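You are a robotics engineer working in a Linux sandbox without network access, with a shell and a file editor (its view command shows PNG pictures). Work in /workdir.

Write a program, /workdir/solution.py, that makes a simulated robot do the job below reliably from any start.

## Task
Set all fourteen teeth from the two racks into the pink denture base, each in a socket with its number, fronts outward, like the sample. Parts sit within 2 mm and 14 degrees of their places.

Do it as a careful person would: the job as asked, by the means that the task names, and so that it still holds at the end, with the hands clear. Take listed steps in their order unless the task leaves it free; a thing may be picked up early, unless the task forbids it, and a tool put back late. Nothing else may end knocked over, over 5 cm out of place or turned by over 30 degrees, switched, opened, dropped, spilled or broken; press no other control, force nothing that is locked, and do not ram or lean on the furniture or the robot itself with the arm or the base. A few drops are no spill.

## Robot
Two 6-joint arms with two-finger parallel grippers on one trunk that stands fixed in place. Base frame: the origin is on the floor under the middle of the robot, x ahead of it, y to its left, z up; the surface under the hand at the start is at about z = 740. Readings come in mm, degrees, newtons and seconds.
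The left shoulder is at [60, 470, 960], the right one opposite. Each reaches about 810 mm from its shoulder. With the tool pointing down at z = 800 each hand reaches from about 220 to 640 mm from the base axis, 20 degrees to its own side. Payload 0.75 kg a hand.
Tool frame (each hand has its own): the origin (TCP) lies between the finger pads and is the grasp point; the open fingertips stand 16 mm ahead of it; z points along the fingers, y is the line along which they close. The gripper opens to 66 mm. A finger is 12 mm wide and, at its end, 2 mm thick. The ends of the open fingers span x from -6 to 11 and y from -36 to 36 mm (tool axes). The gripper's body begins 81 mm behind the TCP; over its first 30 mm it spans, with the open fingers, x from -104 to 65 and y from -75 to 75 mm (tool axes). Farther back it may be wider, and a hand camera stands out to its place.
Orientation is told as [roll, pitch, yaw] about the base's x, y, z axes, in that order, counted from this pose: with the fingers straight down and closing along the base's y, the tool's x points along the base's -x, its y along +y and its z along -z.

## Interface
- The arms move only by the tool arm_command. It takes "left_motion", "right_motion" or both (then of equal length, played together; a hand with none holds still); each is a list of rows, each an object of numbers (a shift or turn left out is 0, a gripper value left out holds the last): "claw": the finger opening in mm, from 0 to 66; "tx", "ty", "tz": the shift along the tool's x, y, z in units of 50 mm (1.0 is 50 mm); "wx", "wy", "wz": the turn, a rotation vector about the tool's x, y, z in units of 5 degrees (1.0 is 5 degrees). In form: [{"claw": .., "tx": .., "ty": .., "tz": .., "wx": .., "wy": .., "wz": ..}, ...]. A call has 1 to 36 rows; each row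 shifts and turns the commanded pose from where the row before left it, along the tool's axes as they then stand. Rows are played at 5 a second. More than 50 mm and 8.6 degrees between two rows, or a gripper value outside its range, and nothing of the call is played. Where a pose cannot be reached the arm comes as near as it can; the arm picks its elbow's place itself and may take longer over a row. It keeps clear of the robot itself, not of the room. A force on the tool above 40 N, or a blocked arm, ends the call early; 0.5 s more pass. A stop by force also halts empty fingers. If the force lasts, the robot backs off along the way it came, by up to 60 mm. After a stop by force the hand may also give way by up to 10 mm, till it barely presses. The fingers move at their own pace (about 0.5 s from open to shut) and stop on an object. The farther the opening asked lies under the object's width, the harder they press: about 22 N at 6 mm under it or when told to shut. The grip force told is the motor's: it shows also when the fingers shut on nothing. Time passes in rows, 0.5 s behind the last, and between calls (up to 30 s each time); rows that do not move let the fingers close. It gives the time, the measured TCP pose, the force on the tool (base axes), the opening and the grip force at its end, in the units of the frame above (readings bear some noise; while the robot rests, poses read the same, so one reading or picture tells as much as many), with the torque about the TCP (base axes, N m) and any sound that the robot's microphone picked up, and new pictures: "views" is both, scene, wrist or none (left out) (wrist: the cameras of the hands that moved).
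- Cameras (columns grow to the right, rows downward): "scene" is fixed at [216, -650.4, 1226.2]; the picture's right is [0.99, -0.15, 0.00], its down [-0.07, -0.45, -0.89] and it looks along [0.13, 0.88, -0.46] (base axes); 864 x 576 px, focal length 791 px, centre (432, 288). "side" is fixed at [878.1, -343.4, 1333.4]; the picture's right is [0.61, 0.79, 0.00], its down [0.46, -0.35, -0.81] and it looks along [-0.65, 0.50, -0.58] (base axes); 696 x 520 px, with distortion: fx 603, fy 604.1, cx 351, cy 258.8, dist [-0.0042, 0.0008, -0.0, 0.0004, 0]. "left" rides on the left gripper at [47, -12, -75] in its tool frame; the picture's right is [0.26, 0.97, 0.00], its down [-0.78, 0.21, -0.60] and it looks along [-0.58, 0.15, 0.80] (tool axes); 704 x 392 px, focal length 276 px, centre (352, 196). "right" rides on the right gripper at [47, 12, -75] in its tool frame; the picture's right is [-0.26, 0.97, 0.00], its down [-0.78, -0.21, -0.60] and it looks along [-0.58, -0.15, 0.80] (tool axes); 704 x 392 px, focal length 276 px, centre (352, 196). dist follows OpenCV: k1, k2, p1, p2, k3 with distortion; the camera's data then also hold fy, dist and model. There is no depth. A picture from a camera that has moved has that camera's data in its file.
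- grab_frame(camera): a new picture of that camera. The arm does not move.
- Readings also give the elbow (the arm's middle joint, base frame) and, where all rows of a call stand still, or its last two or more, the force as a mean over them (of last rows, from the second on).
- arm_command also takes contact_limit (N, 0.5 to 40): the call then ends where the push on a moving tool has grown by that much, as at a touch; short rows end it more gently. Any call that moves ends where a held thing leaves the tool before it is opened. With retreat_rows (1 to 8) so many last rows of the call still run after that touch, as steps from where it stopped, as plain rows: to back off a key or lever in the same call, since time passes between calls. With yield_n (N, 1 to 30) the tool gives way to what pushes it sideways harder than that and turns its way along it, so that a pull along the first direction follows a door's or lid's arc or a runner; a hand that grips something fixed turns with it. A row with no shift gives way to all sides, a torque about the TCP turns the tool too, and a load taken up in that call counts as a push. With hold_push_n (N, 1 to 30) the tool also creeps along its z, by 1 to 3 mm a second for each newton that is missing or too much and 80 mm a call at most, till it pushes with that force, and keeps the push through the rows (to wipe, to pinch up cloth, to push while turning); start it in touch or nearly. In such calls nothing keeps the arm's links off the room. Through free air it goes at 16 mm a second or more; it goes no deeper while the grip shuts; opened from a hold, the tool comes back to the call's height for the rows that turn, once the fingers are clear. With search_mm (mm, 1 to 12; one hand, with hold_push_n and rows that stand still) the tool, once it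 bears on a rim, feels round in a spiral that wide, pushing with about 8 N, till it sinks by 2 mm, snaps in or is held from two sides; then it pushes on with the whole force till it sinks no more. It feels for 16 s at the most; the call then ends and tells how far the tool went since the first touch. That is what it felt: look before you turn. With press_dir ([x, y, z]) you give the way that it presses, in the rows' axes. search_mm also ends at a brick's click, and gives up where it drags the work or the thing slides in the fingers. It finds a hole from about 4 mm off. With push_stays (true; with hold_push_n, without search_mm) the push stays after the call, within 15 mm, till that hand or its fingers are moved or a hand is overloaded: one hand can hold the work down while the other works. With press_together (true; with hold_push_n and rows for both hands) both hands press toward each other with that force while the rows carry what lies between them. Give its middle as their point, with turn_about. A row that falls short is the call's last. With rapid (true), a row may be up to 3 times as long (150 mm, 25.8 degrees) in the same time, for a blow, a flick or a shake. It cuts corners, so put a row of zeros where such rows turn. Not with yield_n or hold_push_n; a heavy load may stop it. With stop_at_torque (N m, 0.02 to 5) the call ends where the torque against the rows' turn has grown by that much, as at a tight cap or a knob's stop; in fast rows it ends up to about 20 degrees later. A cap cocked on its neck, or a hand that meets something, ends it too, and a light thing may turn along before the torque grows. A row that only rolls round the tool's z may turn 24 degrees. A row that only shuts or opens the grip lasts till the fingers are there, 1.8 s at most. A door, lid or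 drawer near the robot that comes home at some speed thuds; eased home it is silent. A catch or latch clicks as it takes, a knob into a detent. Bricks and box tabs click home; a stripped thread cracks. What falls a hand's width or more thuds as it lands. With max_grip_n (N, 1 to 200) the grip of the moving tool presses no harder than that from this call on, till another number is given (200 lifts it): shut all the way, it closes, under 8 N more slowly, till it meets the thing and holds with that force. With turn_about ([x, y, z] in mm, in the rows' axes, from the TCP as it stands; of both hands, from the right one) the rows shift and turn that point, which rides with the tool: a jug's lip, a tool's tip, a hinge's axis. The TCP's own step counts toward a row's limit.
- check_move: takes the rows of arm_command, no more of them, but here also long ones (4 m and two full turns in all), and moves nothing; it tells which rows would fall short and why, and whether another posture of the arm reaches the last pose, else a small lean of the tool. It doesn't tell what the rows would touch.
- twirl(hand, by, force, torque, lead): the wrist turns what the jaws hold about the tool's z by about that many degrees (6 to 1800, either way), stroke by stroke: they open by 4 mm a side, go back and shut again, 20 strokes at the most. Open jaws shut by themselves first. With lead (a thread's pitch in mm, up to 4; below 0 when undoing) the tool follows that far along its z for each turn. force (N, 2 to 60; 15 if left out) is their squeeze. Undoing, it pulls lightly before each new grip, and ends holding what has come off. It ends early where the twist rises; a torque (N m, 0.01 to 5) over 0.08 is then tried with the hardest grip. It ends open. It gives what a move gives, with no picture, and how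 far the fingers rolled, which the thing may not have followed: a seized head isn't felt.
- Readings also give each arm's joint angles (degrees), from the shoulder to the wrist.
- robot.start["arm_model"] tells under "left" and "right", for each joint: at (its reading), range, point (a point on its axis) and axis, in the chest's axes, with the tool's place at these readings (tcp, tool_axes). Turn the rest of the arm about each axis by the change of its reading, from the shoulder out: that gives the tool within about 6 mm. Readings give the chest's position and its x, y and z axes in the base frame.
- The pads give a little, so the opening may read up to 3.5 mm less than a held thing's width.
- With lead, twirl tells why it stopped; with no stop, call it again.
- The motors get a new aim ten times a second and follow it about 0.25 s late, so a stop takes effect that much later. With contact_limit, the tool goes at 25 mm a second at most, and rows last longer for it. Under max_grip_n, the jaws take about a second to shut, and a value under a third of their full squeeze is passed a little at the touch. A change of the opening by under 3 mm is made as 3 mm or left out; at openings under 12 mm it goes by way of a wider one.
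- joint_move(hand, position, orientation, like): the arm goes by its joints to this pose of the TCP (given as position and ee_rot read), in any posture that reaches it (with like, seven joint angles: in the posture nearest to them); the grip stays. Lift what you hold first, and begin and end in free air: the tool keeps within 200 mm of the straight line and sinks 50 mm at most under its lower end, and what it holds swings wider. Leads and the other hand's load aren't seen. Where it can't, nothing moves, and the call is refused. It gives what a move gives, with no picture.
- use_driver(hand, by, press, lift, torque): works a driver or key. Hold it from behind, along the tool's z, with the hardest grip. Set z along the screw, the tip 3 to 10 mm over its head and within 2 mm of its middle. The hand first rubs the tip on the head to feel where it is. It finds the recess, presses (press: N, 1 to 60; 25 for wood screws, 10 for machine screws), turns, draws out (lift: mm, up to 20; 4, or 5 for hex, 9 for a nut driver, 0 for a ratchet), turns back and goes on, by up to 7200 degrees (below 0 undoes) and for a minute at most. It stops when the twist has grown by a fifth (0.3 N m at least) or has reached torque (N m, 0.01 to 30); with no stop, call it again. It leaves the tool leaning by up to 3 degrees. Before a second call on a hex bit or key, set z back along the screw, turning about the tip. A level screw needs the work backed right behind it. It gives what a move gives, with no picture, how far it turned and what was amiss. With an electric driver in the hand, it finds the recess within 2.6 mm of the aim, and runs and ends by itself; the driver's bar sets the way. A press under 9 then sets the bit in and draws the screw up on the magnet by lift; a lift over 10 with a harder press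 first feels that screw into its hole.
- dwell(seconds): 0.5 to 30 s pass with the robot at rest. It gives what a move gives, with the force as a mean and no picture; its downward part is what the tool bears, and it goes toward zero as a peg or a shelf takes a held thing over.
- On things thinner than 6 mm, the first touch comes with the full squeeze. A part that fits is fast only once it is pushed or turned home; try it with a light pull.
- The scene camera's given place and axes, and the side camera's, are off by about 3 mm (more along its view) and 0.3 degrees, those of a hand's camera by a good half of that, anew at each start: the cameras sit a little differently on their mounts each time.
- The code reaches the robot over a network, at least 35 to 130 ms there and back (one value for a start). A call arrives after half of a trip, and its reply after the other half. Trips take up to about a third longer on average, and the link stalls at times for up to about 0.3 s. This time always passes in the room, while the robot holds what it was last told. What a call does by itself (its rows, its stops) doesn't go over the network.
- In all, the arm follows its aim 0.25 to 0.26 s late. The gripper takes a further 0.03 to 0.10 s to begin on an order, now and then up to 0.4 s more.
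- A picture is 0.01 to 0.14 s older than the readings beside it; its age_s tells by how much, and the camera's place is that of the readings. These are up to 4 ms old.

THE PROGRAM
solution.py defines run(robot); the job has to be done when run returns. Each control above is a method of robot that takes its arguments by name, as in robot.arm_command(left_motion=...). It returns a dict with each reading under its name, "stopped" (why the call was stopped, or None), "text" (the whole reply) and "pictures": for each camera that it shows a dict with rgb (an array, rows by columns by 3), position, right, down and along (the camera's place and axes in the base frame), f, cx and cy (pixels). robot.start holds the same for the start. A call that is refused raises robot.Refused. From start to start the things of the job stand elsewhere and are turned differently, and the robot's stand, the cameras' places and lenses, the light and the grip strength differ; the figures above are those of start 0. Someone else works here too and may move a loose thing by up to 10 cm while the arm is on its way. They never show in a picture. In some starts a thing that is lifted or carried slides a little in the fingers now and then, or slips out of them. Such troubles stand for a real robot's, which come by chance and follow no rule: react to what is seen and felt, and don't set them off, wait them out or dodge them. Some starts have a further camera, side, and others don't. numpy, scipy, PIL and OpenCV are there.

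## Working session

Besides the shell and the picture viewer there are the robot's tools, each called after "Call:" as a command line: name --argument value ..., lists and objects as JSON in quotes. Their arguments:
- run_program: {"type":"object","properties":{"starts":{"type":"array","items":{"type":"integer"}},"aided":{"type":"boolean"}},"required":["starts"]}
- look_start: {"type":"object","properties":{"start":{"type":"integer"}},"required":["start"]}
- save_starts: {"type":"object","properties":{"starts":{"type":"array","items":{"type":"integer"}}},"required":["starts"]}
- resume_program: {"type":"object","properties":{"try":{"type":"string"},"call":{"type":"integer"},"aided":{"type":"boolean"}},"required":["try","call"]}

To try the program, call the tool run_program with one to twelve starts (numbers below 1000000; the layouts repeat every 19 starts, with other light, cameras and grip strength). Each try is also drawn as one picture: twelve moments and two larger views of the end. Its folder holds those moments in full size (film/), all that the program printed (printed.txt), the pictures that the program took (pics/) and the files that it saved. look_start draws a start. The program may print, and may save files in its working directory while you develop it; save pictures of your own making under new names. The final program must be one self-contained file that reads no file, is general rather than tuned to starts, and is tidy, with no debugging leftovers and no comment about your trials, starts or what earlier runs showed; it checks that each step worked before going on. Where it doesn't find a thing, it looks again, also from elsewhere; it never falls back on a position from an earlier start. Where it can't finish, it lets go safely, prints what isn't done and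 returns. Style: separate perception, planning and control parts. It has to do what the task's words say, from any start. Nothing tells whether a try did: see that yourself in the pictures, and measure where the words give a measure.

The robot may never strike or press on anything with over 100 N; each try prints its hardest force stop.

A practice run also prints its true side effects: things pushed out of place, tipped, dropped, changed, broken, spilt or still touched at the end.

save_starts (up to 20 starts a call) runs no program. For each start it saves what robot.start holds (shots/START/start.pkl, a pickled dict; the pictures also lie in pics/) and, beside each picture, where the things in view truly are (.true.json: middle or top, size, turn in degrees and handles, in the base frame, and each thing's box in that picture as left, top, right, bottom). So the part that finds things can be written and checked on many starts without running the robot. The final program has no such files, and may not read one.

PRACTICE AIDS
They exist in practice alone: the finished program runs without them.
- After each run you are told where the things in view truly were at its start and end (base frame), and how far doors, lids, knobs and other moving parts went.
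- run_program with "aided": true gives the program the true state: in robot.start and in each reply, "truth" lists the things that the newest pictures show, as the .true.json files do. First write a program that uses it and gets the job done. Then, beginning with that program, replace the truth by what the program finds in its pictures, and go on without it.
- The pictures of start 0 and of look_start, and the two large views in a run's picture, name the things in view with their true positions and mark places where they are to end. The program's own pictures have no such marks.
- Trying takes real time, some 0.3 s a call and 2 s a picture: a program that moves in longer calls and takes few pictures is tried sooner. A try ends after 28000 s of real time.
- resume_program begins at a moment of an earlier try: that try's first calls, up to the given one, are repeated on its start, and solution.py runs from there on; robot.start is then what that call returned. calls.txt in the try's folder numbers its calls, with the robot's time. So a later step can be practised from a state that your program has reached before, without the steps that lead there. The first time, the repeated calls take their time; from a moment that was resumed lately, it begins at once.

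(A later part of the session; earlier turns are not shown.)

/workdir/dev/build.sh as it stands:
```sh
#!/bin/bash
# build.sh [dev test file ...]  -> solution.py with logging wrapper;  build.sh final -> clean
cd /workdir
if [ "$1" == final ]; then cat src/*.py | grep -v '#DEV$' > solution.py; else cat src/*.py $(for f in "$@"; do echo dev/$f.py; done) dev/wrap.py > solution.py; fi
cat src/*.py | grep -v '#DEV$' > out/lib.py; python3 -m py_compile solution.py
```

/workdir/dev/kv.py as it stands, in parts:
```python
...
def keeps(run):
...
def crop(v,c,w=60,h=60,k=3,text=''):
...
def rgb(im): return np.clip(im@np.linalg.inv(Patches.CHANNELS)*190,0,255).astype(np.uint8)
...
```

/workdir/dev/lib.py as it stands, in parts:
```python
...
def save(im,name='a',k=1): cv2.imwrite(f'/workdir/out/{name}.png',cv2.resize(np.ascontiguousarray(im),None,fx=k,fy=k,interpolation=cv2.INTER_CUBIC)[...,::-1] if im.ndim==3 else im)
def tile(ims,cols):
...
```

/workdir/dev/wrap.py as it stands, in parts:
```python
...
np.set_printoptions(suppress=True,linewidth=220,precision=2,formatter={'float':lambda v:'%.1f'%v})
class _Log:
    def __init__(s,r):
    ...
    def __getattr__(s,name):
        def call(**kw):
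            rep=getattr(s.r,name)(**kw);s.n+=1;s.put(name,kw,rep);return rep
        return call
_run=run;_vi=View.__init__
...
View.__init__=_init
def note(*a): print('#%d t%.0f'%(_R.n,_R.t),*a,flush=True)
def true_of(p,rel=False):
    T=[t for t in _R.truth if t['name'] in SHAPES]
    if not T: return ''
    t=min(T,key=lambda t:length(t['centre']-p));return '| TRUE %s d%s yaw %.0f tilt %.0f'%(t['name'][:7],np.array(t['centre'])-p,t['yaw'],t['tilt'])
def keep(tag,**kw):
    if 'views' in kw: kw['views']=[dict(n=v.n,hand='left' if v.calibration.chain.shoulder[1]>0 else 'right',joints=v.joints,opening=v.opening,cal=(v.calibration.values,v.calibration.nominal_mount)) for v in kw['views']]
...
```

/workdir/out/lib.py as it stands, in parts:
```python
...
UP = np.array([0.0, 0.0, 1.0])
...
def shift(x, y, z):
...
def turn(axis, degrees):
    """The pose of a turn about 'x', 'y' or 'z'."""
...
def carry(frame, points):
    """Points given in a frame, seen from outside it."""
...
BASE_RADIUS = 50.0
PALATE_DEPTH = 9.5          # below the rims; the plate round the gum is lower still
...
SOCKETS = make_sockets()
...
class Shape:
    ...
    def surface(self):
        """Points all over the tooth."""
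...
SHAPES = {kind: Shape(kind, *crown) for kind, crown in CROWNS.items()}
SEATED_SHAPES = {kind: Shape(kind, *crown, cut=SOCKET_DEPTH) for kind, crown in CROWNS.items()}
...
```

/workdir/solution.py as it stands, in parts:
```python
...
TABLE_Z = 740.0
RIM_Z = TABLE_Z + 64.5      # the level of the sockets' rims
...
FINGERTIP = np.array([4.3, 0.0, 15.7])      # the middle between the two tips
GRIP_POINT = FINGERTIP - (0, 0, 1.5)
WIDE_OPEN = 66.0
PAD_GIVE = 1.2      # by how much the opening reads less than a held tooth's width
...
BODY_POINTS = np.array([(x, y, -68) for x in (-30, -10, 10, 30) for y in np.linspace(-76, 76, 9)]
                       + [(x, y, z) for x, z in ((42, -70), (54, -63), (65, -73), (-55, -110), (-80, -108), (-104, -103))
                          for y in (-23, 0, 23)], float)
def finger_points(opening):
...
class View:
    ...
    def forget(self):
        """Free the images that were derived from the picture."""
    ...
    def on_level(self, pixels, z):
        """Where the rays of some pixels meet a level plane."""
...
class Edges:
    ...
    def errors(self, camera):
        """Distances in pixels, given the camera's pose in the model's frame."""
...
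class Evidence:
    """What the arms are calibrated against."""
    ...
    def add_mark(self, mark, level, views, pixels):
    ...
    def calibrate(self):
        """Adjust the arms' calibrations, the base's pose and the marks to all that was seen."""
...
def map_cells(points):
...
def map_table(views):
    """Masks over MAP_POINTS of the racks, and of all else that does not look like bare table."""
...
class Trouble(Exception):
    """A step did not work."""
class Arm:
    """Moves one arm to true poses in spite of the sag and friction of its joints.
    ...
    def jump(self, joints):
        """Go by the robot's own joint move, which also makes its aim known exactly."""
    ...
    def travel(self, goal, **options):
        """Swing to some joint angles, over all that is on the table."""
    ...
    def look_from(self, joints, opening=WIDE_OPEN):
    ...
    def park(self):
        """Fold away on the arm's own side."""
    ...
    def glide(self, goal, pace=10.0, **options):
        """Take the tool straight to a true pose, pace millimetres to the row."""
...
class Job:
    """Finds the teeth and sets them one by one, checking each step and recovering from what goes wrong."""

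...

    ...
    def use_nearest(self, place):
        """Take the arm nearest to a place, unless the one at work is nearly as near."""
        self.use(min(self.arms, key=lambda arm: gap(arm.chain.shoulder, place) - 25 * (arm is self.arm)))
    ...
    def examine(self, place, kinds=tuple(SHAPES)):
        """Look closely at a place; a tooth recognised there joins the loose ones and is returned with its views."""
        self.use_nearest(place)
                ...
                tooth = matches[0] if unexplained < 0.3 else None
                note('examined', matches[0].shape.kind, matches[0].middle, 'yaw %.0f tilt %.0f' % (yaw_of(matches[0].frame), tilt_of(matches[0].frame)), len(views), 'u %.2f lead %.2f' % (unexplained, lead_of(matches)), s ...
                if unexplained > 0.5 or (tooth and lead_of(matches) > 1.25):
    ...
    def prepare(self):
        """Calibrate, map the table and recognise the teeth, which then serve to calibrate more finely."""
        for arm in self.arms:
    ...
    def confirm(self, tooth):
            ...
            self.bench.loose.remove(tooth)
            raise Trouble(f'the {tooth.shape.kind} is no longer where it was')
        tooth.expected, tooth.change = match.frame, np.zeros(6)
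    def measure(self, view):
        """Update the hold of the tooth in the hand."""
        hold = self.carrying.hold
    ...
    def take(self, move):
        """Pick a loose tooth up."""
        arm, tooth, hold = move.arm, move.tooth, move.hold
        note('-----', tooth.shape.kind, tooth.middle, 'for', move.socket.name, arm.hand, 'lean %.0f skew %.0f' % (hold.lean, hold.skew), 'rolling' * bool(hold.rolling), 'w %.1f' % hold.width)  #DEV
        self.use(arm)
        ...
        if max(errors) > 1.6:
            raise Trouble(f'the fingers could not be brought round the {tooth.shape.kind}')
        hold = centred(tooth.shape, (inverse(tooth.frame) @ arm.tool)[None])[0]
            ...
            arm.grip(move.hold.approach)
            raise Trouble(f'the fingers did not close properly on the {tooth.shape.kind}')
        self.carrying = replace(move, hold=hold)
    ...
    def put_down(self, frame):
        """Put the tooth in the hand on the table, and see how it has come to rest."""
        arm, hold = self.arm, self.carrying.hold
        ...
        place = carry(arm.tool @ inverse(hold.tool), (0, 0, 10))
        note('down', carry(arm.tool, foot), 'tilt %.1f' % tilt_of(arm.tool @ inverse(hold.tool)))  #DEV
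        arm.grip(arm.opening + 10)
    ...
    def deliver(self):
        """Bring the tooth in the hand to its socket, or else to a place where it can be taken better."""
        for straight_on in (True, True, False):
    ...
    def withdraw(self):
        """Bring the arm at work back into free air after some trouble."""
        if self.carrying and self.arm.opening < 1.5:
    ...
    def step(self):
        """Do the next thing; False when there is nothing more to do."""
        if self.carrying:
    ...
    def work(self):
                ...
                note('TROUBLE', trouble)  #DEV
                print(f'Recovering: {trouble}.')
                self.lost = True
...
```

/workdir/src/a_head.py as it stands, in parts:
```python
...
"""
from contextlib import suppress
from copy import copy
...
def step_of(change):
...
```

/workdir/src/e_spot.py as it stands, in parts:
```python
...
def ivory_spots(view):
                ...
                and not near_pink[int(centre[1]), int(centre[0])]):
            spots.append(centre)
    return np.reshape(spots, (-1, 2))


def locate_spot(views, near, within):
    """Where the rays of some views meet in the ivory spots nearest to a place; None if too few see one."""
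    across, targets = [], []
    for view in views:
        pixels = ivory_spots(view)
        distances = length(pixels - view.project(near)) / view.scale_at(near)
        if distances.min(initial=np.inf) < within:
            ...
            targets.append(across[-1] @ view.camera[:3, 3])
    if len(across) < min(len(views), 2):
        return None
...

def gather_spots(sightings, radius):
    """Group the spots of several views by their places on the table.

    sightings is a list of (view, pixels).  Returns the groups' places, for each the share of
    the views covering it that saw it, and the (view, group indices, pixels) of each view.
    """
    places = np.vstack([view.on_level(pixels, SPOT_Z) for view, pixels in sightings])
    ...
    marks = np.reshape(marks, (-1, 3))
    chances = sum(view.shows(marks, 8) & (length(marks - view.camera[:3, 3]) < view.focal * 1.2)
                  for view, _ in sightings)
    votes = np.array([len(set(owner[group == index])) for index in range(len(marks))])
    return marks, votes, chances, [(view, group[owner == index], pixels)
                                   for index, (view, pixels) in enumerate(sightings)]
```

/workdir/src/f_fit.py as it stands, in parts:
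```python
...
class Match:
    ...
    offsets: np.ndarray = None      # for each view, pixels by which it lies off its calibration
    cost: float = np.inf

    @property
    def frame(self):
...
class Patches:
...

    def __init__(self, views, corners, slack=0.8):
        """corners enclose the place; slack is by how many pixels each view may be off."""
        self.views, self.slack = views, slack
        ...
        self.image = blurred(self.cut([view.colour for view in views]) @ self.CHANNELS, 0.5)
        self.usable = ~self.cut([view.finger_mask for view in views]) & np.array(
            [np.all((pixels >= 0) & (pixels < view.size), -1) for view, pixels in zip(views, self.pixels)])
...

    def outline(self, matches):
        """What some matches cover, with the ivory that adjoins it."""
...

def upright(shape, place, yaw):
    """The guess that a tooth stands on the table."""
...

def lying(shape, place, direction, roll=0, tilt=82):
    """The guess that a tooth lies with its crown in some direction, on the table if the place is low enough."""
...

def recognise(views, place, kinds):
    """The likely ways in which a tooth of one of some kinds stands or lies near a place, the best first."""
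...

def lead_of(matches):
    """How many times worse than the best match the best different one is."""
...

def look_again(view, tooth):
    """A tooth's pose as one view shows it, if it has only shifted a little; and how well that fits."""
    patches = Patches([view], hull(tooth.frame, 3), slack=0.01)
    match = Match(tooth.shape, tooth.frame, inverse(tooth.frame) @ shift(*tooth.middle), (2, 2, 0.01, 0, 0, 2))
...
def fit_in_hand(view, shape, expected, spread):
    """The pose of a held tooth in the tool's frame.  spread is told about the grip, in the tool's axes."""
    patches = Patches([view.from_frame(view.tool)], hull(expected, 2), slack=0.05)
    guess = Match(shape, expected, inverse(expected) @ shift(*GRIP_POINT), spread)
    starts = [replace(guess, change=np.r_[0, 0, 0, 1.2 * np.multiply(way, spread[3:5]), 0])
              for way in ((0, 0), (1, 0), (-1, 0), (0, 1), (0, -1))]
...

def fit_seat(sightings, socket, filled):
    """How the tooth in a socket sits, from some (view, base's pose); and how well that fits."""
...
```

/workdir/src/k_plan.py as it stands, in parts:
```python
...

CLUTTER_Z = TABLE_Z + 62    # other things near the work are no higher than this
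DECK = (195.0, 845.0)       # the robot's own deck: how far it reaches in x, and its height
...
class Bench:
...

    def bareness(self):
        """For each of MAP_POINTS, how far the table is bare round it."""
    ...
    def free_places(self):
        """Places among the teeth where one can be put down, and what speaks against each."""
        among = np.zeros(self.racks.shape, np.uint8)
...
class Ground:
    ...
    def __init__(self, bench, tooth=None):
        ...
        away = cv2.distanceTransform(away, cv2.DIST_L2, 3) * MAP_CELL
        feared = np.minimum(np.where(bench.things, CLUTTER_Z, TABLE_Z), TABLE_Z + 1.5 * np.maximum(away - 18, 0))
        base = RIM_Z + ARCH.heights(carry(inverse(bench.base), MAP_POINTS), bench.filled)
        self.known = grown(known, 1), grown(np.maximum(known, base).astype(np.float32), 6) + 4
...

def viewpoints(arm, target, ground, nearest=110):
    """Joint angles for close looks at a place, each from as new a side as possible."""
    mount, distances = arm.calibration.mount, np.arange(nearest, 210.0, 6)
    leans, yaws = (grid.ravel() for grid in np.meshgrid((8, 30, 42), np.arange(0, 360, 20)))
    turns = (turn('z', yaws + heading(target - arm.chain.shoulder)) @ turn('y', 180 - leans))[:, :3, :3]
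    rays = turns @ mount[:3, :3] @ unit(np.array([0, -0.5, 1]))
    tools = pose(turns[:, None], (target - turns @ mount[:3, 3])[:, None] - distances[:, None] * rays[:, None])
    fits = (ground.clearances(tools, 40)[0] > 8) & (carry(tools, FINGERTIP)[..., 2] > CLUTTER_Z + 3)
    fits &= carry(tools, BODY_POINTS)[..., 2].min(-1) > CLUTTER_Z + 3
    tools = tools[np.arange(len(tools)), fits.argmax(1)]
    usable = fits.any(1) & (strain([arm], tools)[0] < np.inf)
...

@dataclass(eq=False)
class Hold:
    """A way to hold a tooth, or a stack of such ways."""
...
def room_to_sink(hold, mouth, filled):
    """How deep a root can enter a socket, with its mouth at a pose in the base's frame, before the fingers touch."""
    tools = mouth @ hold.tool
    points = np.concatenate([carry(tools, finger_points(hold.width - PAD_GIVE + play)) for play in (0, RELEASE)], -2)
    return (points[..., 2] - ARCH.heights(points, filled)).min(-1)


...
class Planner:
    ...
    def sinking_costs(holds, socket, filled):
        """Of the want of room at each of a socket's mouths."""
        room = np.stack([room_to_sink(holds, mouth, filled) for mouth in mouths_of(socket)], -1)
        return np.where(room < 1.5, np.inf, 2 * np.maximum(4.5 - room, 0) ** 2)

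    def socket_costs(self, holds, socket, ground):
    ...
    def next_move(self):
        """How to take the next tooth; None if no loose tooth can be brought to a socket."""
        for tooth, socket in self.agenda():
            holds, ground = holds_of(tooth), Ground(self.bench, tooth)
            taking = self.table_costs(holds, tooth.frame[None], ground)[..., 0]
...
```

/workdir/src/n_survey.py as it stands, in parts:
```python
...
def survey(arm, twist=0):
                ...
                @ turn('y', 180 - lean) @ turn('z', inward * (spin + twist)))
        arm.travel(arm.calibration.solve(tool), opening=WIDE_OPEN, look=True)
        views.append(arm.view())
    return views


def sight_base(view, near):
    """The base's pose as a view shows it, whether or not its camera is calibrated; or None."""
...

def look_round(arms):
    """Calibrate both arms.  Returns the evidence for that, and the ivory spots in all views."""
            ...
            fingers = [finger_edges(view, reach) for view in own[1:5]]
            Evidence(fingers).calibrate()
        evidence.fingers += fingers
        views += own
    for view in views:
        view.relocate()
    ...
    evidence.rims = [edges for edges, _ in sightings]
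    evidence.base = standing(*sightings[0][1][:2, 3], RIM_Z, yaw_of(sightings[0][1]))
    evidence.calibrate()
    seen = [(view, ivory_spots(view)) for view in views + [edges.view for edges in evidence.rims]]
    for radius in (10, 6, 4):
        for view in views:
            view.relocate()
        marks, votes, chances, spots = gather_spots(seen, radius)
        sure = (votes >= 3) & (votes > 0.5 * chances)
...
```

```bash
cd /workdir; export OMP_NUM_THREADS=1 OPENBLAS_NUM_THREADS=1
cat > src/f_seat.py <<'EOF'
# ======================================================================================
# Perception: the teeth in the base
# ======================================================================================

def silhouettes(view, teeth):
    """A mask of what some teeth, given as (shape, pose), cover in a view."""
    mask = np.zeros(view.rgb.shape[:2], np.uint8)
    for shape, frame in teeth:
        outline = view.project(carry(frame, shape.surface[::2]))
        cv2.fillConvexPoly(mask, cv2.convexHull(np.round(outline * 8).astype(np.int32)), 1, shift=3)
    return mask


def crowns_in(sockets):
    return [(SEATED_SHAPES[socket.kind], socket.seat) for socket in sockets]


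def crown_share(views, socket, filled):
    """The least share of ivory that some views, in the base's frame, show where a socket's crown would be."""
    shares = []
    for view in views:
        rest = grown(silhouettes(view, crowns_in(other for other in filled if other is not socket)), 1)
        core = (morphed(cv2.MORPH_ERODE, silhouettes(view, crowns_in([socket])), 2) > rest) & ~view.finger_mask
        red, green, _ = view.colour[core].T + 0.04
        if core.sum() >= 15:
            shares.append(np.mean(view.yellowness[core] - 0.2 * np.log(red / green) > 0.035))
    return min(shares, default=np.nan)


def fit_seat(views, socket, filled):
    """How the tooth in a socket sits, from some views in the base's frame."""
    shape = SEATED_SHAPES[socket.kind]
    patches = Patches(views, hull(socket.frame @ shift(0, 0, -1), 0.5), slack=0.4)
    patches.leave_out(crowns_in(other for other in filled if other is not socket))
    guess = Match(shape, socket.seat, shift(0, 0, 4), (0.3, 0.3, 2, 4, 4, 4))
    starts = [replace(guess, change=np.array([0, 0, height, 0, 0, 0.0])) for height in (0, 3)]
    patches.separate(np.any([patches.cover(shape, start.frame) for start in starts], axis=0))
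    return patches.contest(starts, 0)[0]


def stray_spots(view, filled):
    """The pixels at the middles of ivory things on the base, other than its seated teeth; the view is in its frame."""
    ring = carry(turn('z', np.arange(0, 360, 5)), (BASE_RADIUS - 5, 0, -PALATE_DEPTH))
    plate = np.median(sample(view.yellowness, view.project(ring[view.shows(ring)])))
    above = np.zeros(view.rgb.shape[:2], np.uint8)
    cv2.fillConvexPoly(above, cv2.convexHull(view.project(np.vstack([ring, ring + 14 * UP])).astype(np.int32)), 1)
    red, green, _ = np.moveaxis(cv2.GaussianBlur(view.colour, (0, 0), 0.8), -1, 0)
    ivory = (view.yellowness > max(plate, 0.06) + 0.03) & (green > 0.17) & (red < 1.25 * green) & ~view.finger_mask
    ivory &= above > grown(silhouettes(view, crowns_in(filled)), 2)
    return blobs(opened(ivory, 2), 14 * view.scale_at(np.zeros(3)) ** 2)[0]


EOF
python3 - <<'EOF'
s=open('/workdir/src/f_fit.py').read()
i=s.index('def fit_seat(');s=s[:i]
s=s.replace('''    def outline(self, matches):''','''    def leave_out(self, teeth):
        """Disregard what some other teeth, given as (shape, pose), cover."""
        teeth = list(teeth)
        self.usable &= self.cut([grown(silhouettes(view, teeth), 1) for view in self.views]) == 0
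        self.separate(self.ivory)

    def outline(self, matches):''')
open('/workdir/src/f_fit.py','w').write(s)
EOF
dev/build.sh
cat > dev/i1.py <<'EOF'
exec(open('/workdir/dev/kv.py').read())
S={s.name:s for s in SOCKETS}
ims=[]
for run,lim in (('012_start14',700),('012_start0',450),('012_start12',410),('012_start9',500)):
  L,K,ch=keeps(run)
  for k in K:
    if k['tag']=='inspect' and k['n']<lim:
      f=[S[n] for n in k['filled']]
      V=[v().from_frame(b) for v,b in zip(k['v'],k['bases'])]
      T=[t for t in k['truth'] if t['name'] in SHAPES]
      sh=[crown_share(V,s,f) for s in SOCKETS]
      st=[stray_spots(v,f) for v in V]
      print(run[4:],k['n'],' '.join(('%s%d'%('F' if s in f else 'e',min(x*10,9)) if x==x else ' -') for s,x in zip(SOCKETS,sh)),[len(x) for x in st])
      for v,x in zip(V,st):
        if len(x) and len(ims)<30:
            c=v.project(np.zeros(3));c[1]=max(c[1],75);im=crop(v,c,180,150,1,'%s %d'%(run[9:],v.n))
            for p in x: cv2.circle(im,tuple((p-c+[90,75]).astype(int)),9,(0,255,255),1)
            ims.append(im)
save(tile(ims,6))
EOF
python3 dev/i1.py
```

```text
start14 155 e0 e0 e0 e0 e0 e0 e0 e0 e0 e0 e0 e0 e9 F4 [1, 1]
start14 161 e0 e0 e0 e0 e0 e0 e0 e0 e0 e0 e0 e0 e8 e4 [1, 1, 1]
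start14 175 e0 e0 e0 e0 e0 e0 e0 e0 e0 e0 e0 e0 e9 e4 [1, 1, 1]
start14 282 e0 e0 e0 e0 F9 e0 e0 e0 e0 e0 e0 e0 e9 e4 [1, 1]
start14 302 e0 e0 F9 e0 F9 e0 e0 e0 e0 e0 e0 e0 e9 e4 [1, 1]
start14 321 e0 e0 F9 e0 F9 e0 e0 F8 e0 e0 e0 e0 e8 e3 [2, 1]
start14 349 e0 e0 F9 e0 F9 e0 F9 F9 e0 e0 e0 e0 e9 e6 [2, 1]
start14 408 e0 e0 F8 e0 F9 F9 F9 F9 e0 e0 e0 e0 e9 e6 [1, 1]
start14 431 e0 e0 F8 e0 F9 F9 F9 F9 F8 e0 e0 e0 e9 e5 [1, 1]
start14 471 e0 e0 F9 e0 F9 F9 F9 F9 F9 F9 e0 e0 e9 e6 [1, 1]
start14 498 e0 e0 F8 e0 F9 F9 F9 F9 F9 F9 F9 e0 e9 e4 [1, 1]
start14 529 e0 e0 F8 e0 F9 F9 F9 F9 F9 F9 F8 F8 e9 e4 [1, 1]
start14 559 e0 e0 F9 F9 F9 F9 F9 F9 F9 F9 F9 F9 e8 e4 [2, 1]
start14 580 F4 e0 F9 F9 F9 F9 F9 F9 F9 F9 F9 F9 e7 e4 [2, 3]
start14 586 e4 e0 F9 F9 F9 F9 F9 F9 F9 F9 F9 F9 e7 e3 [2, 2, 2]
start14 600 e4 e0 F9 F9 F9 F9 F9 F9 F9 F9 F9 F9 e8 e4 [2, 3, 2]
start14 671 F9 e0 F9 F9 F9 F9 F9 F9 F9 F9 F9 F9 e8 e4 [1, 1]
start14 695 F9 F9 F9 F9 F9 F9 F9 F8 F8 F9 F8 F8 e7 e4 [2, 1]
start0 105 e0 e0 e0 e0 F8 e0 e0 e0 e0 e0 e0 e0 e0 e0 [1, 1]
start0 111 e0 e0 e0 e0 e8 e0 e0 e0 e0 e0 e0 e0 e0 e0 [2, 2, 3]
start0 125 e0 e0 e0 e0 e7 e0 e0 e0 e0 e0 e0 e0 e0 e0 [1, 2, 2]
start0 244 e0 e0 e0 e0 e8 e0 e0 e0 e0 e0 F8 e0 e0 e0 [1, 2]
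start0 250 e0 e0 e0 e0 e8 e0 e0 e0 e0 e0 e8 e0 e0 e0 [1, 3, 4]
start0 269 e0 e0 e0 e0 e8 e0 e0 e0 e0 e0 e8 e0 e0 e0 [1, 3, 4]
start0 381 e0 e0 e0 e0 e9 e0 e0 e0 e8 e6 F9 e0 e0 e0 [5, 2]
start0 387 e0 e0 e0 e0 e7 e0 e0 e0 e6 e3 e9 e0 e0 e0 [3, 4, 4]
start0 432 e0 e0 e0 e0 e8 e0 e0 e0 e7 e3 e9 e0 F9 e0 [2, 3]
start0 438 e0 e0 e0 e0 e7 e0 e0 e0 e8 e3 e9 e0 e9 e0 [6, 6, 6]
start12 170 e0 e0 e0 e0 e0 e0 e0 e0 e0 e0 e0 e0 e0 e0 [2, 1, 2]
start12 257 e0 e0 e0 e0 F7 e0 e0 e0 e0 e0 e0 e0 e0 e0 [1, 3]
start12 263 e0 e0 e0 e0 e5 e0 e0 e0 e0 e0 e0 e0 e0 e0 [1, 1, 5]
start12 404 e0 e0 e0 e0 e6 e0 e0 e0 F7 e0 e0 e0 e0 e0 [3, 2]
```

View /workdir/out/a.png

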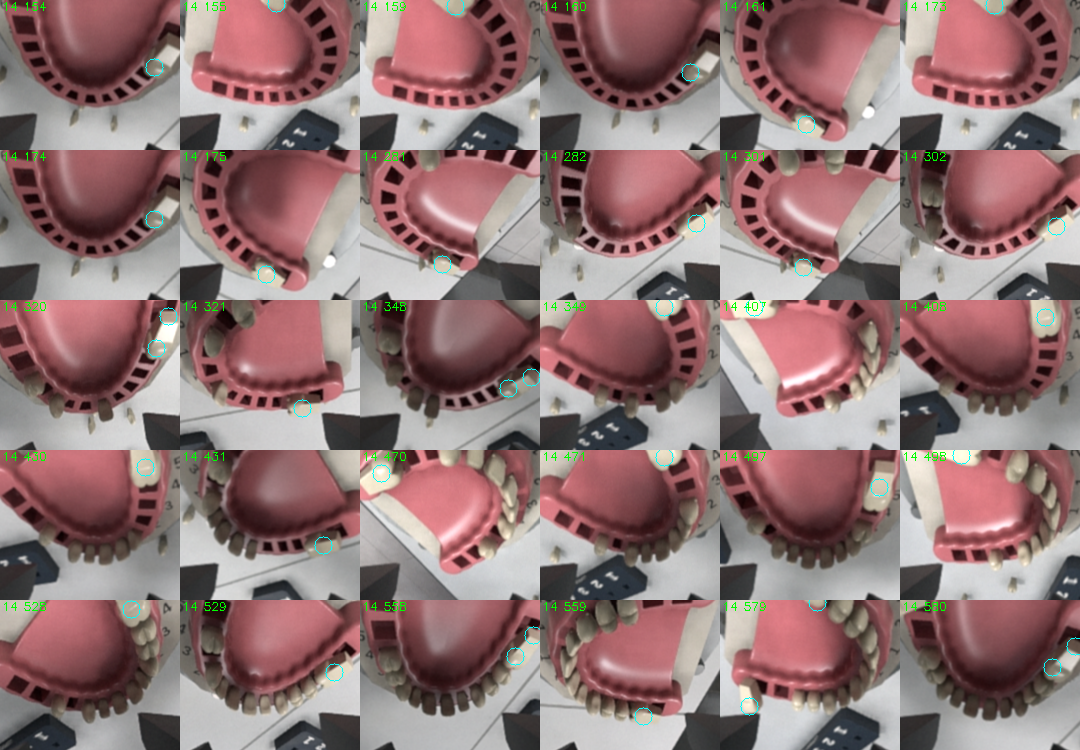

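```bash
cd /workdir; export OMP_NUM_THREADS=1 OPENBLAS_NUM_THREADS=1
python3 - <<'EOF'
import re
def edit(f,*pairs):
    s=open('/workdir/src/'+f).read()
    for a,b in pairs:
        assert s.count(a)==1,(f,a,s.count(a));s=s.replace(a,b)
    open('/workdir/src/'+f,'w').write(s)
def between(f,a,b,new):
    s=open('/workdir/src/'+f).read();i=s.index(a);j=s.index(b,i) if b else len(s)
    open('/workdir/src/'+f,'w').write(s[:i]+new+s[j:])

# ---- spots
edit('e_spot.py',
('''            spots.append(centre)
    return''','''            spots.append(centre)
    view.forget()
    return'''),
('''def locate_spot(views, near, within):
    """Where the rays of some views meet in the ivory spots nearest to a place; None if too few see one."""
    across, targets = [], []
    for view in views:
        pixels = ivory_spots(view)
''','''def locate_spot(sightings, near, within):
    """Where the rays of some (view, pixels) meet in the spots nearest to a place; None if too few see one."""
    across, targets = [], []
    for view, pixels in sightings:
'''),
('if len(across) < min(len(views), 2):','if len(across) < 2:'),
('''    sightings is a list of (view, pixels).  Returns the groups' places, for each the share of
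    the views covering it that saw it, and the (view, group indices, pixels) of each view.
''','''    sightings is a list of (view, pixels).  Returns the groups' places, how many views saw each
    and how many could have, and the (view, group indices, pixels) of each view.
'''),
('''    chances = sum(view.shows(marks, 8) & (length(marks - view.camera[:3, 3]) < view.focal * 1.2)
                  for view, _ in sightings)
''',''),
('''    return marks, votes, chances, [(view, group[owner == index], pixels)
                                   for index, (view, pixels) in enumerate(sightings)]
''','''    return marks, votes, chances_to_see(sightings, marks), [(view, group[owner == index], pixels)
                                                            for index, (view, pixels) in enumerate(sightings)]
'''),
('def gather_spots(','''def chances_to_see(sightings, places):
    return sum(view.shows(places, 8) & (length(places - view.camera[:3, 3]) < view.focal * 1.2) for view, _ in sightings)


def gather_spots('''))

# ---- fitting
between('f_fit.py','def upright(','def lying(','''def upright(shape, foot, yaw):
    """The guess that a tooth stands, on the table if its foot is low enough."""
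    if foot[2] > TABLE_Z + 7:
        return Match(shape, standing(*foot, yaw), shift(0, 0, 8), (2, 2, 2, 15, 15, 40))
    return Match(shape, standing(*foot[:2], TABLE_Z, yaw), shift(0, 0, 8), (2, 2, 0.9, 0, 0, 40),
                 np.eye(6)[2] * np.clip(foot[2] - TABLE_Z, -3, 3))


''')
between('f_fit.py','def recognise(','def lead_of','''def match_standing(views, place, kinds, others):
    patches = Patches(views, hull(shift(*place - 10 * UP), 4), others)
    rough = patches.contest([upright(SHAPES['premolar'], place - (SPOT_Z - TABLE_Z) * UP, 0)])[0]
    patches = Patches(views, hull(rough.frame, 1), others)
    patches.separate(patches.outline([rough]))
    matches = patches.contest([upright(SHAPES[kind], rough.frame[:3, 3], yaw)
                               for kind in kinds for yaw in range(0, SHAPES[kind].period, 30)])
    return matches, patches.unexplained(matches[0])


def match_lying(views, place, kinds, others):
    patches = Patches(views, hull(shift(*place - 8 * UP), 6), others)
    rough = patches.contest([lying(SHAPES['premolar'], place, direction) for direction in range(0, 360, 30)])[0]
    matches = patches.contest([guess for kind in kinds for guess in
                               lying_guesses(SHAPES[kind], carry(rough.frame, (0, 0, 10)), heading(rough.frame[:3, 2]))])
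    return matches, patches.unexplained(matches[0])


def recognise(views, place, kinds, others=()):
    """The likely ways in which a tooth of one of some kinds stands or lies near a place, the best first.

    others are the teeth round it, as (shape, pose).  Also tells how much the best leaves unexplained.
    """
    results = []
    for matcher in (match_standing, match_lying)[::1 if abs(place[2] - SPOT_Z) < 3 else -1]:
        results.append(matcher(views, place, kinds, others))
        if results[-1][1] < 0.2:
            break
    return min(results, key=lambda result: result[1])


''')
edit('f_fit.py',
('''    def __init__(self, views, corners, slack=0.8):
        """corners enclose the place; slack is by how many pixels each view may be off."""''',
'''    def __init__(self, views, corners, others=(), slack=0.8):
        """corners enclose the place; other teeth are disregarded; each view may be off by slack pixels."""'''),
('''        self.usable = ~self.cut([view.finger_mask for view in views]) & np.array(''',
'''        self.usable = ~self.cut([view.finger_mask | (grown(silhouettes(view, others), 1) > 0) for view in views]) & np.array('''),
('''    def leave_out(self, teeth):
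        """Disregard what some other teeth, given as (shape, pose), cover."""
        teeth = list(teeth)
        self.usable &= self.cut([grown(silhouettes(view, teeth), 1) for view in self.views]) == 0
        self.separate(self.ivory)

''',''),
('''@dataclass(eq=False)
class Match:''','''def silhouettes(view, teeth):
    """A mask of what some teeth, given as (shape, pose), cover in a view."""
    mask = np.zeros(view.rgb.shape[:2], np.uint8)
    for shape, frame in teeth:
        outline = view.project(carry(frame, shape.surface[::2]))
        if np.abs(outline).max() < 3 * view.size[0]:
            cv2.fillConvexPoly(mask, cv2.convexHull(np.round(outline * 8).astype(np.int32)), 1, shift=3)
    return mask


@dataclass(eq=False)
class Match:'''),
('def look_again(view, tooth):','def look_again(view, tooth, others):'),
('Patches([view], hull(tooth.frame, 3), slack=0.01)','Patches([view], hull(tooth.frame, 3), others, slack=0.01)'),
('''    """The pose of a held tooth in the tool's frame.  spread is told about the grip, in the tool's axes."""''',
'''    """The pose of a held tooth in the tool's frame, and how well that fits.

    spread is told about the grip: across the camera's line of sight, from finger to finger, and along it.
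    """'''),
('''    guess = Match(shape, expected, inverse(expected) @ shift(*GRIP_POINT), spread)
''','''    sight = turn('y', heading((FINGERTIP - view.calibration.mount[:3, 3])[[2, 0]]))
    guess = Match(shape, expected, inverse(expected) @ shift(*GRIP_POINT) @ sight, spread)
'''),
("    cost: float = np.inf\n","    cost: float = np.inf\n    lead: float = np.inf    # how many times worse the best different match was\n"))

between('f_seat.py','def silhouettes','def stray_spots','''def crowns_in(sockets, base=np.eye(4)):
    return [(SEATED_SHAPES[socket.kind], base @ socket.seat) for socket in sockets]


def crown_share(views, socket, filled):
    """How much ivory most of some views, in the base's frame, show where a socket's crown would be."""
    shares, others = [], crowns_in(other for other in filled if other is not socket)
    for view in views:
        core = morphed(cv2.MORPH_ERODE, silhouettes(view, crowns_in([socket])), 2) > grown(silhouettes(view, others), 1)
        core &= ~view.finger_mask
        red, green, _ = view.colour[core].T + 0.04
        if core.sum() >= 15:
            shares.append(np.mean(view.yellowness[core] - 0.2 * np.log(red / green) > 0.035))
    return sorted(shares)[len(shares) // 3] if shares else np.nan


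def seat_height(views, socket, filled):
    """How far the tooth in a socket stands above its seat, from some views in the base's frame."""
    shape, others = SEATED_SHAPES[socket.kind], crowns_in(other for other in filled if other is not socket)
    patches = Patches(views, hull(socket.frame @ shift(0, 0, -1), 0.5), others, slack=0.4)
    guess = Match(shape, socket.seat, shift(0, 0, 4), (0.3, 0.3, 2, 4, 4, 4))
    starts = [replace(guess, change=np.eye(6)[2] * height) for height in (0, 3)]
    patches.separate(np.any([patches.cover(shape, start.frame) for start in starts], axis=0))
    return patches.contest(starts, 0)[0].change[2]


''')
s=open('/workdir/src/f_seat.py').read()
s+='''def find_stray(views, filled):
    """Where some views, in the base's frame, show a tooth on the base that is not seated; or None."""
    sightings = [(view, stray_spots(view, filled)) for view in views]
    for view, pixels in sightings:
        for place in view.on_level(pixels, 0):
            for within in (12, 5):
                place = None if place is None else locate_spot(sightings, place, within)
            if place is not None and abs(place[2]) < 16:
                return place
    return None


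'''
open('/workdir/src/f_seat.py','w').write(s)

# ---- base
s=open('/workdir/src/d_base.py').read()
s+='''def sight_base(view, near, within, filled=()):
    """The base's pose as a view shows it, whether or not its camera is calibrated, and how well it agrees."""
    fits = [fit_base(view, match_base(view, place, (0.88, 0.94, 1.0, 1.06, 1.12))[1], (9, 9, 9, 6, 6, 6), (5, 3, 2, 1.5, 1.5), filled)
            for place in pink_places(view) if gap(place, near) < within]
    return max(fits, key=lambda fit: fit[1], default=(None, 0))


def levelled(base):
    return standing(*base[:2, 3], RIM_Z, yaw_of(base))


'''
open('/workdir/src/d_base.py','w').write(s)

# ---- planning
edit('k_plan.py',
('CLUTTER_Z = TABLE_Z + 62    # other things near the work are no higher than this',
 'CLUTTER_HEIGHT = 85.0       # other things near the work are no higher than this\nLOOKING_Z = TABLE_Z + 65    # the gripper looks at things from no lower than this'),
('''        feared = np.minimum(np.where(bench.things, CLUTTER_Z, TABLE_Z), TABLE_Z + 1.5 * np.maximum(away - 18, 0))
''','''        feared = TABLE_Z + bench.things * (np.clip(1.5 * (away - 18), 0, CLUTTER_HEIGHT) + 1.5 * np.maximum(away - 125, 0))
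'''),
('''def viewpoints(arm, target, ground, nearest=110):
    """Joint angles for close looks at a place, each from as new a side as possible."""
    mount, distances = arm.calibration.mount, np.arange(nearest, 210.0, 6)
''','''def viewpoints(arm, target, ground, opening, nearest=110, above=0.5):
    """Joint angles for close looks at a place, each from as new a side as possible.

    above is how far, in focal lengths, the place is to appear above the picture's middle.
    """
    mount, distances = arm.calibration.mount, np.arange(nearest, 230.0, 6)
'''),
('unit(np.array([0, -0.5, 1]))','unit(np.array([0, -above, 1]))'),
('''    fits = (ground.clearances(tools, 40)[0] > 8) & (carry(tools, FINGERTIP)[..., 2] > CLUTTER_Z + 3)
    fits &= carry(tools, BODY_POINTS)[..., 2].min(-1) > CLUTTER_Z + 3
''','''    known, feared = ground.clearances(tools, opening)
    fits = (known > 8) & (feared > 0) & (carry(tools, np.vstack([BODY_POINTS, FINGERTIP]))[..., 2].min(-1) > LOOKING_Z)
'''),
('''    """How deep a root can enter a socket, with its mouth at a pose in the base's frame, before the fingers touch."""
    tools = mouth @ hold.tool
    points = np.concatenate([carry(tools, finger_points(hold.width - PAD_GIVE + play)) for play in (0, RELEASE)], -2)
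    return (points[..., 2] - ARCH.heights(points, filled)).min(-1)
''','''    """How deep a root can enter a socket's mouth before the fingers touch: while they hold it, and as they let go."""
    outlines = (carry(mouth @ hold.tool, finger_points(hold.width - PAD_GIVE + play)) for play in (0, RELEASE))
    return np.minimum.accumulate([(points[..., 2] - ARCH.heights(points, filled)).min(-1) for points in outlines])
'''),
('''        room = np.stack([room_to_sink(holds, mouth, filled) for mouth in mouths_of(socket)], -1)
        return np.where(room < 1.5, np.inf, 2 * np.maximum(4.5 - room, 0) ** 2)
''','''        shut, parted = np.stack([room_to_sink(holds, mouth, filled) for mouth in mouths_of(socket)], -1)
        return np.where((shut < 2.5) | (parted < 1.5), np.inf, 2 * np.maximum(5 - shut, 0) ** 2 + 2 * np.maximum(3.5 - parted, 0) ** 2)
'''),
('''        for tooth, socket in self.agenda():
''','''        for tooth, socket in sorted(self.agenda(), key=lambda pair: not self.bench.on_base(pair[0].middle)):
'''),
('''    def bareness(self):''','''    def on_base(self, place):
        return gap(place, self.base[:3, 3]) < BASE_RADIUS + 5 and place[2] > RIM_Z - 25

    def missing_kinds(self):
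        """One entry for each empty socket that no loose tooth is known for."""
        return list((self.wanted() - Counter(tooth.shape.kind for tooth in self.loose)).elements())

    def surplus_kinds(self):
        return list(Counter(tooth.shape.kind for tooth in self.loose) - self.wanted())

    def wanted(self):
        return Counter(socket.kind for socket in SOCKETS if socket not in self.filled)

    def teeth_round(self, place):
        """The shapes and poses of the known teeth near a place, but for one right there."""
        return (crowns_in(self.filled, self.base) * int(gap(place, self.base[:3, 3]) < 2 * BASE_RADIUS)
                + [(tooth.shape, tooth.frame) for tooth in self.loose if 5 < length(tooth.middle - place) < 40])

    def promising_spots(self, sightings, least):
        """The places of the ivory spots in some views that may be teeth, the likeliest first."""
        marks, votes, chances, _ = gather_spots(sightings, 8)
        merits = (votes / (chances + 1.5) - 0.6 * (grown(self.racks, 2) > 0)[map_cells(marks)] - 0.3 * self.things[map_cells(marks)]
                  - np.maximum(gap(marks, self.base[:3, 3]) - 300, 0) / 400)
        return [marks[index] for index in np.argsort(-merits) if merits[index] > least and votes[index] > 0.2 * chances[index]]

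    def bareness(self):'''))
edit('a_head.py',('from contextlib import','from collections import Counter\nfrom contextlib import'))

# ---- survey
edit('n_survey.py',
('''        arm.travel(arm.calibration.solve(tool), opening=WIDE_OPEN, look=True)
        views.append(arm.view())
''','''        views.append(arm.look_from(arm.calibration.solve(tool)))
'''),
("    evidence.base = standing(*sightings[0][1][:2, 3], RIM_Z, yaw_of(sightings[0][1]))\n","    evidence.base = levelled(sightings[0][1])\n"),
('''            Evidence(fingers).calibrate()
''','''            Evidence(fingers).calibrate()
        for view in own:
            view.forget()
'''),
('''        evidence.calibrate()
    return evidence, seen''','''        evidence.calibrate()
    misfits = [np.median(np.abs(edges.errors(inverse(evidence.base) @ edges.view.camera))) for edges in evidence.rims]
    note('rims', np.array(misfits) * 10, 'marks', len(evidence.marks))  #DEV
    if np.percentile(misfits, 80) > 2:
        raise Trouble('the views of the base do not agree')
    return evidence, seen'''))
between('n_survey.py','def sight_base','def look_round','''def look_over(arm, place):
    """Views of the table all round a place."""
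    stations = (face(arm, np.r_[place[:2], TABLE_Z], 135, 0, 0, spin) for spin in (0, -110, 110, 55))
    return [arm.look_from(joints) for joints in stations if joints is not None]


def circle_base(arm, near):
    """Look at the base from many sides: the matched rims and the base's pose in each view."""
    sightings, place, failures = [], np.r_[near[:2], RIM_Z], 0
    for distance, lean, side_lean, spin in ((70, 0, 0, 0), (50, 0, 0, -75), (45, 0, 22, -150), (45, 24, 0, -95),
                                            (40, 20, -20, -10), (45, 0, -24, 80), (50, 0, 0, 155), (45, 26, 18, 60)):
        joints = face(arm, place, distance if sightings else 70, lean, side_lean, spin)
        if joints is not None and (sightings or failures < 3):
            view = arm.look_from(joints)
            base, agreement = sight_base(view, place, 90)
            note('circle', arm.hand, '%.2f' % agreement, None if base is None else base[:3, 3])  #DEV
            if agreement > 0.4:
                sightings.append((rim_edges(view, base, 1.5), base))
                place = np.r_[base[:2, 3], base[2, 3] if len(sightings) > 1 else max(base[2, 3], RIM_Z)]
            else:
                failures += 1
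                place = place if sightings or base is None else np.r_[base[:2, 3], RIM_Z]
            view.forget()
    arm.park()
    return sightings


def find_base(arms, views):
    """Let the arms circle each pink thing until one proves to be the base; its sightings."""
    places, tried = [], []
    for view in views:
        places += pink_places(view)
        view.forget()
    for place in sorted(places, key=lambda place: abs(place[1])):
        if all(gap(place, other) > 60 for other in tried):
            tried.append(place)
            nearer, further = sorted(arms, key=lambda arm: gap(arm.chain.shoulder, place))
            sightings = circle_base(nearer, place)
            if sightings:
                return sightings + circle_base(further, sightings[0][1][:3, 3])
    raise Trouble('the pink base was not found')


''')
EOF
cat > src/p_job.py <<'EOF'
# ======================================================================================
# Control: the job
# ======================================================================================

class Job:
    """Finds the teeth and sets them one by one, checking each step and recovering from what goes wrong."""

    MOST_STEPS = 120
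    MOST_SEARCHES = 3       # in a row, without finding a tooth

    def __init__(self, robot):
        self.arms = [Arm(robot, hand) for hand in ('left', 'right')]
        self.bench = self.planner = None
        self.arm = self.arms[0]     # the arm at work; the other is parked
        self.carrying = None        # the move of the tooth in the hand, with its hold as measured
        self.decoys = []            # ivory spots that proved not to be teeth
        self.clue = None            # the place where a tooth has just gone missing
        self.base_lost = False
        self.searches = 0

    def use(self, arm):
        if arm is not self.arm:
            self.arm.park()
        self.arm = arm

    def use_nearest(self, place):
        """Take the arm nearest to a place, unless the one at work is nearly as near."""
        self.use(min(self.arms, key=lambda arm: gap(arm.chain.shoulder, place) - 25 * (arm is self.arm)))

    # ---- Finding the teeth

    def examine(self, place, kinds=tuple(SHAPES), least=3):
        """Look closely at a place; a tooth recognised there joins the loose ones and is returned with its views."""
        bench, sightings, views, tooth = self.bench, [], [], None
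        self.use_nearest(place)
        self.decoys.append(place)
        for joints in islice(viewpoints(self.arm, place, Ground(bench), 40), 6):
            views.append(self.arm.look_from(joints, 40))
            sightings.append((views[-1], ivory_spots(views[-1])))
            if len(views) >= least:
                spot = locate_spot(sightings, place, 14)
                if spot is None:
                    break
                matches, unexplained = recognise(views, spot, kinds, bench.teeth_round(spot))
                lead = lead_of(matches)
                tooth = replace(matches[0], lead=lead) if unexplained < (0.3 if lead > 1.15 else 0.22) else None
                note('examined', matches[0].shape.kind, matches[0].middle, 'yaw %.0f tilt %.0f' % (yaw_of(matches[0].frame), tilt_of(matches[0].frame)), len(views), 'u %.2f lead %.2f' % (unexplained, lead), 'dz %.1f' % (spot[2] - SPOT_Z), true_of(matches[0].middle))  #DEV
                if unexplained > 0.45 or (tooth and lead > 1.25):
                    break
        keep('examine', views=views, place=place, tooth=tooth)  #DEV
        for view in views:
            view.forget()
        if tooth:
            self.decoys.pop()
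            self.searches = 0
            bench.loose = [other for other in bench.loose if length(other.middle - tooth.middle) > 4] + [tooth]
            if tilt_of(tooth.frame) < 10:
                bench.places.append(tooth.frame[:3, 3])
        return tooth, views

    def examine_spots(self, sightings, least):
        """Examine the promising ivory spots of some views till no tooth is missing; the teeth found, with their views."""
        bench, found = self.bench, []
        places = bench.promising_spots(sightings, least)
        while places := [place for place in places if bench.missing_kinds() and all(
                gap(place, other) > 11 for other in self.decoys + [tooth.middle for tooth in bench.loose])]:
            distances = [gap(place, self.arm.tool[:3, 3]) for place in places[:len(bench.missing_kinds())]]
            found.append(self.examine(places.pop(int(np.argmin(distances)))))
        return [(tooth, views) for tooth, views in found if tooth]

    def review(self):
        """Where more teeth of a kind are known than there can be, look at them all again."""
        bench = self.bench
        for kind in bench.surplus_kinds():
            for tooth in [tooth for tooth in bench.loose if tooth.shape.kind == kind]:
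                bench.loose.remove(tooth)
                self.examine(tooth.middle, least=5)
        for kind in bench.surplus_kinds():
            weakest = min((tooth for tooth in bench.loose if tooth.shape.kind == kind), key=lambda tooth: tooth.lead)
            bench.loose.remove(weakest)
            if bench.missing_kinds():
                self.examine(weakest.middle, set(bench.missing_kinds()), 5)

    def prepare(self):
        """Calibrate, map the table and recognise the teeth, which then serve to calibrate more finely."""
        for arm in self.arms:
            arm.jump(arm.parked)
        evidence, sightings = look_round(self.arms)
        bench = self.bench = Bench(evidence.base, *map_table([view for view, _ in sightings]))
        bench.places = [bench.base[:3, 3], *evidence.marks[bench.bareness()[map_cells(evidence.marks)] > 8]]
        note('base', evidence.base[:3, 3], yaw_of(evidence.base), len(bench.places))  #DEV
        found = [(tooth, views) for tooth, views in self.examine_spots(sightings, 0.1) if tilt_of(tooth.frame) < 10]
        for tooth, views in found:
            evidence.add_mark(tooth.middle, (TABLE_Z + tooth.shape.height / 2, 0.1), views,
                              [view.project(tooth.middle) + offset for view, offset in zip(views, tooth.offsets)])
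        evidence.calibrate()
        bench.base = evidence.base
        for (tooth, _), mark in zip(found[::-1], evidence.marks[::-1]):
            tooth.expected = shift(*mark - tooth.middle) @ tooth.expected
        self.planner = Planner(self.arms, bench)
        self.review()
        self.clue = bench.base[:3, 3]
        note('base', evidence.base[:3, 3], yaw_of(evidence.base), 'missing', bench.missing_kinds())  #DEV
        keep('bench', racks=bench.racks, things=bench.things, base=evidence.base)  #DEV

    def search(self):
        """Look for the teeth that are not accounted for: near the last clue, on the base, and all over the table."""
        bench, clue, self.clue = self.bench, self.clue, None
        note('search', clue, bench.missing_kinds())  #DEV
        self.decoys = self.decoys * (self.searches == 0)
        self.searches += 1
        twist, least = (0, 100, -100)[self.searches % 3], 0.5 - 0.4 * self.searches
        if clue is not None:
            self.use_nearest(clue)
            self.examine_spots([(view, ivory_spots(view)) for view in look_over(self.arm, clue)], least)
        if bench.missing_kinds():
            self.inspect([], 3)
        for arm in sorted(self.arms, key=lambda arm: arm is not self.arm):
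            if bench.missing_kinds():
                self.use(arm)
                self.examine_spots([(view, ivory_spots(view)) for view in survey(arm, twist)], least)
        self.review()

    # ---- The base

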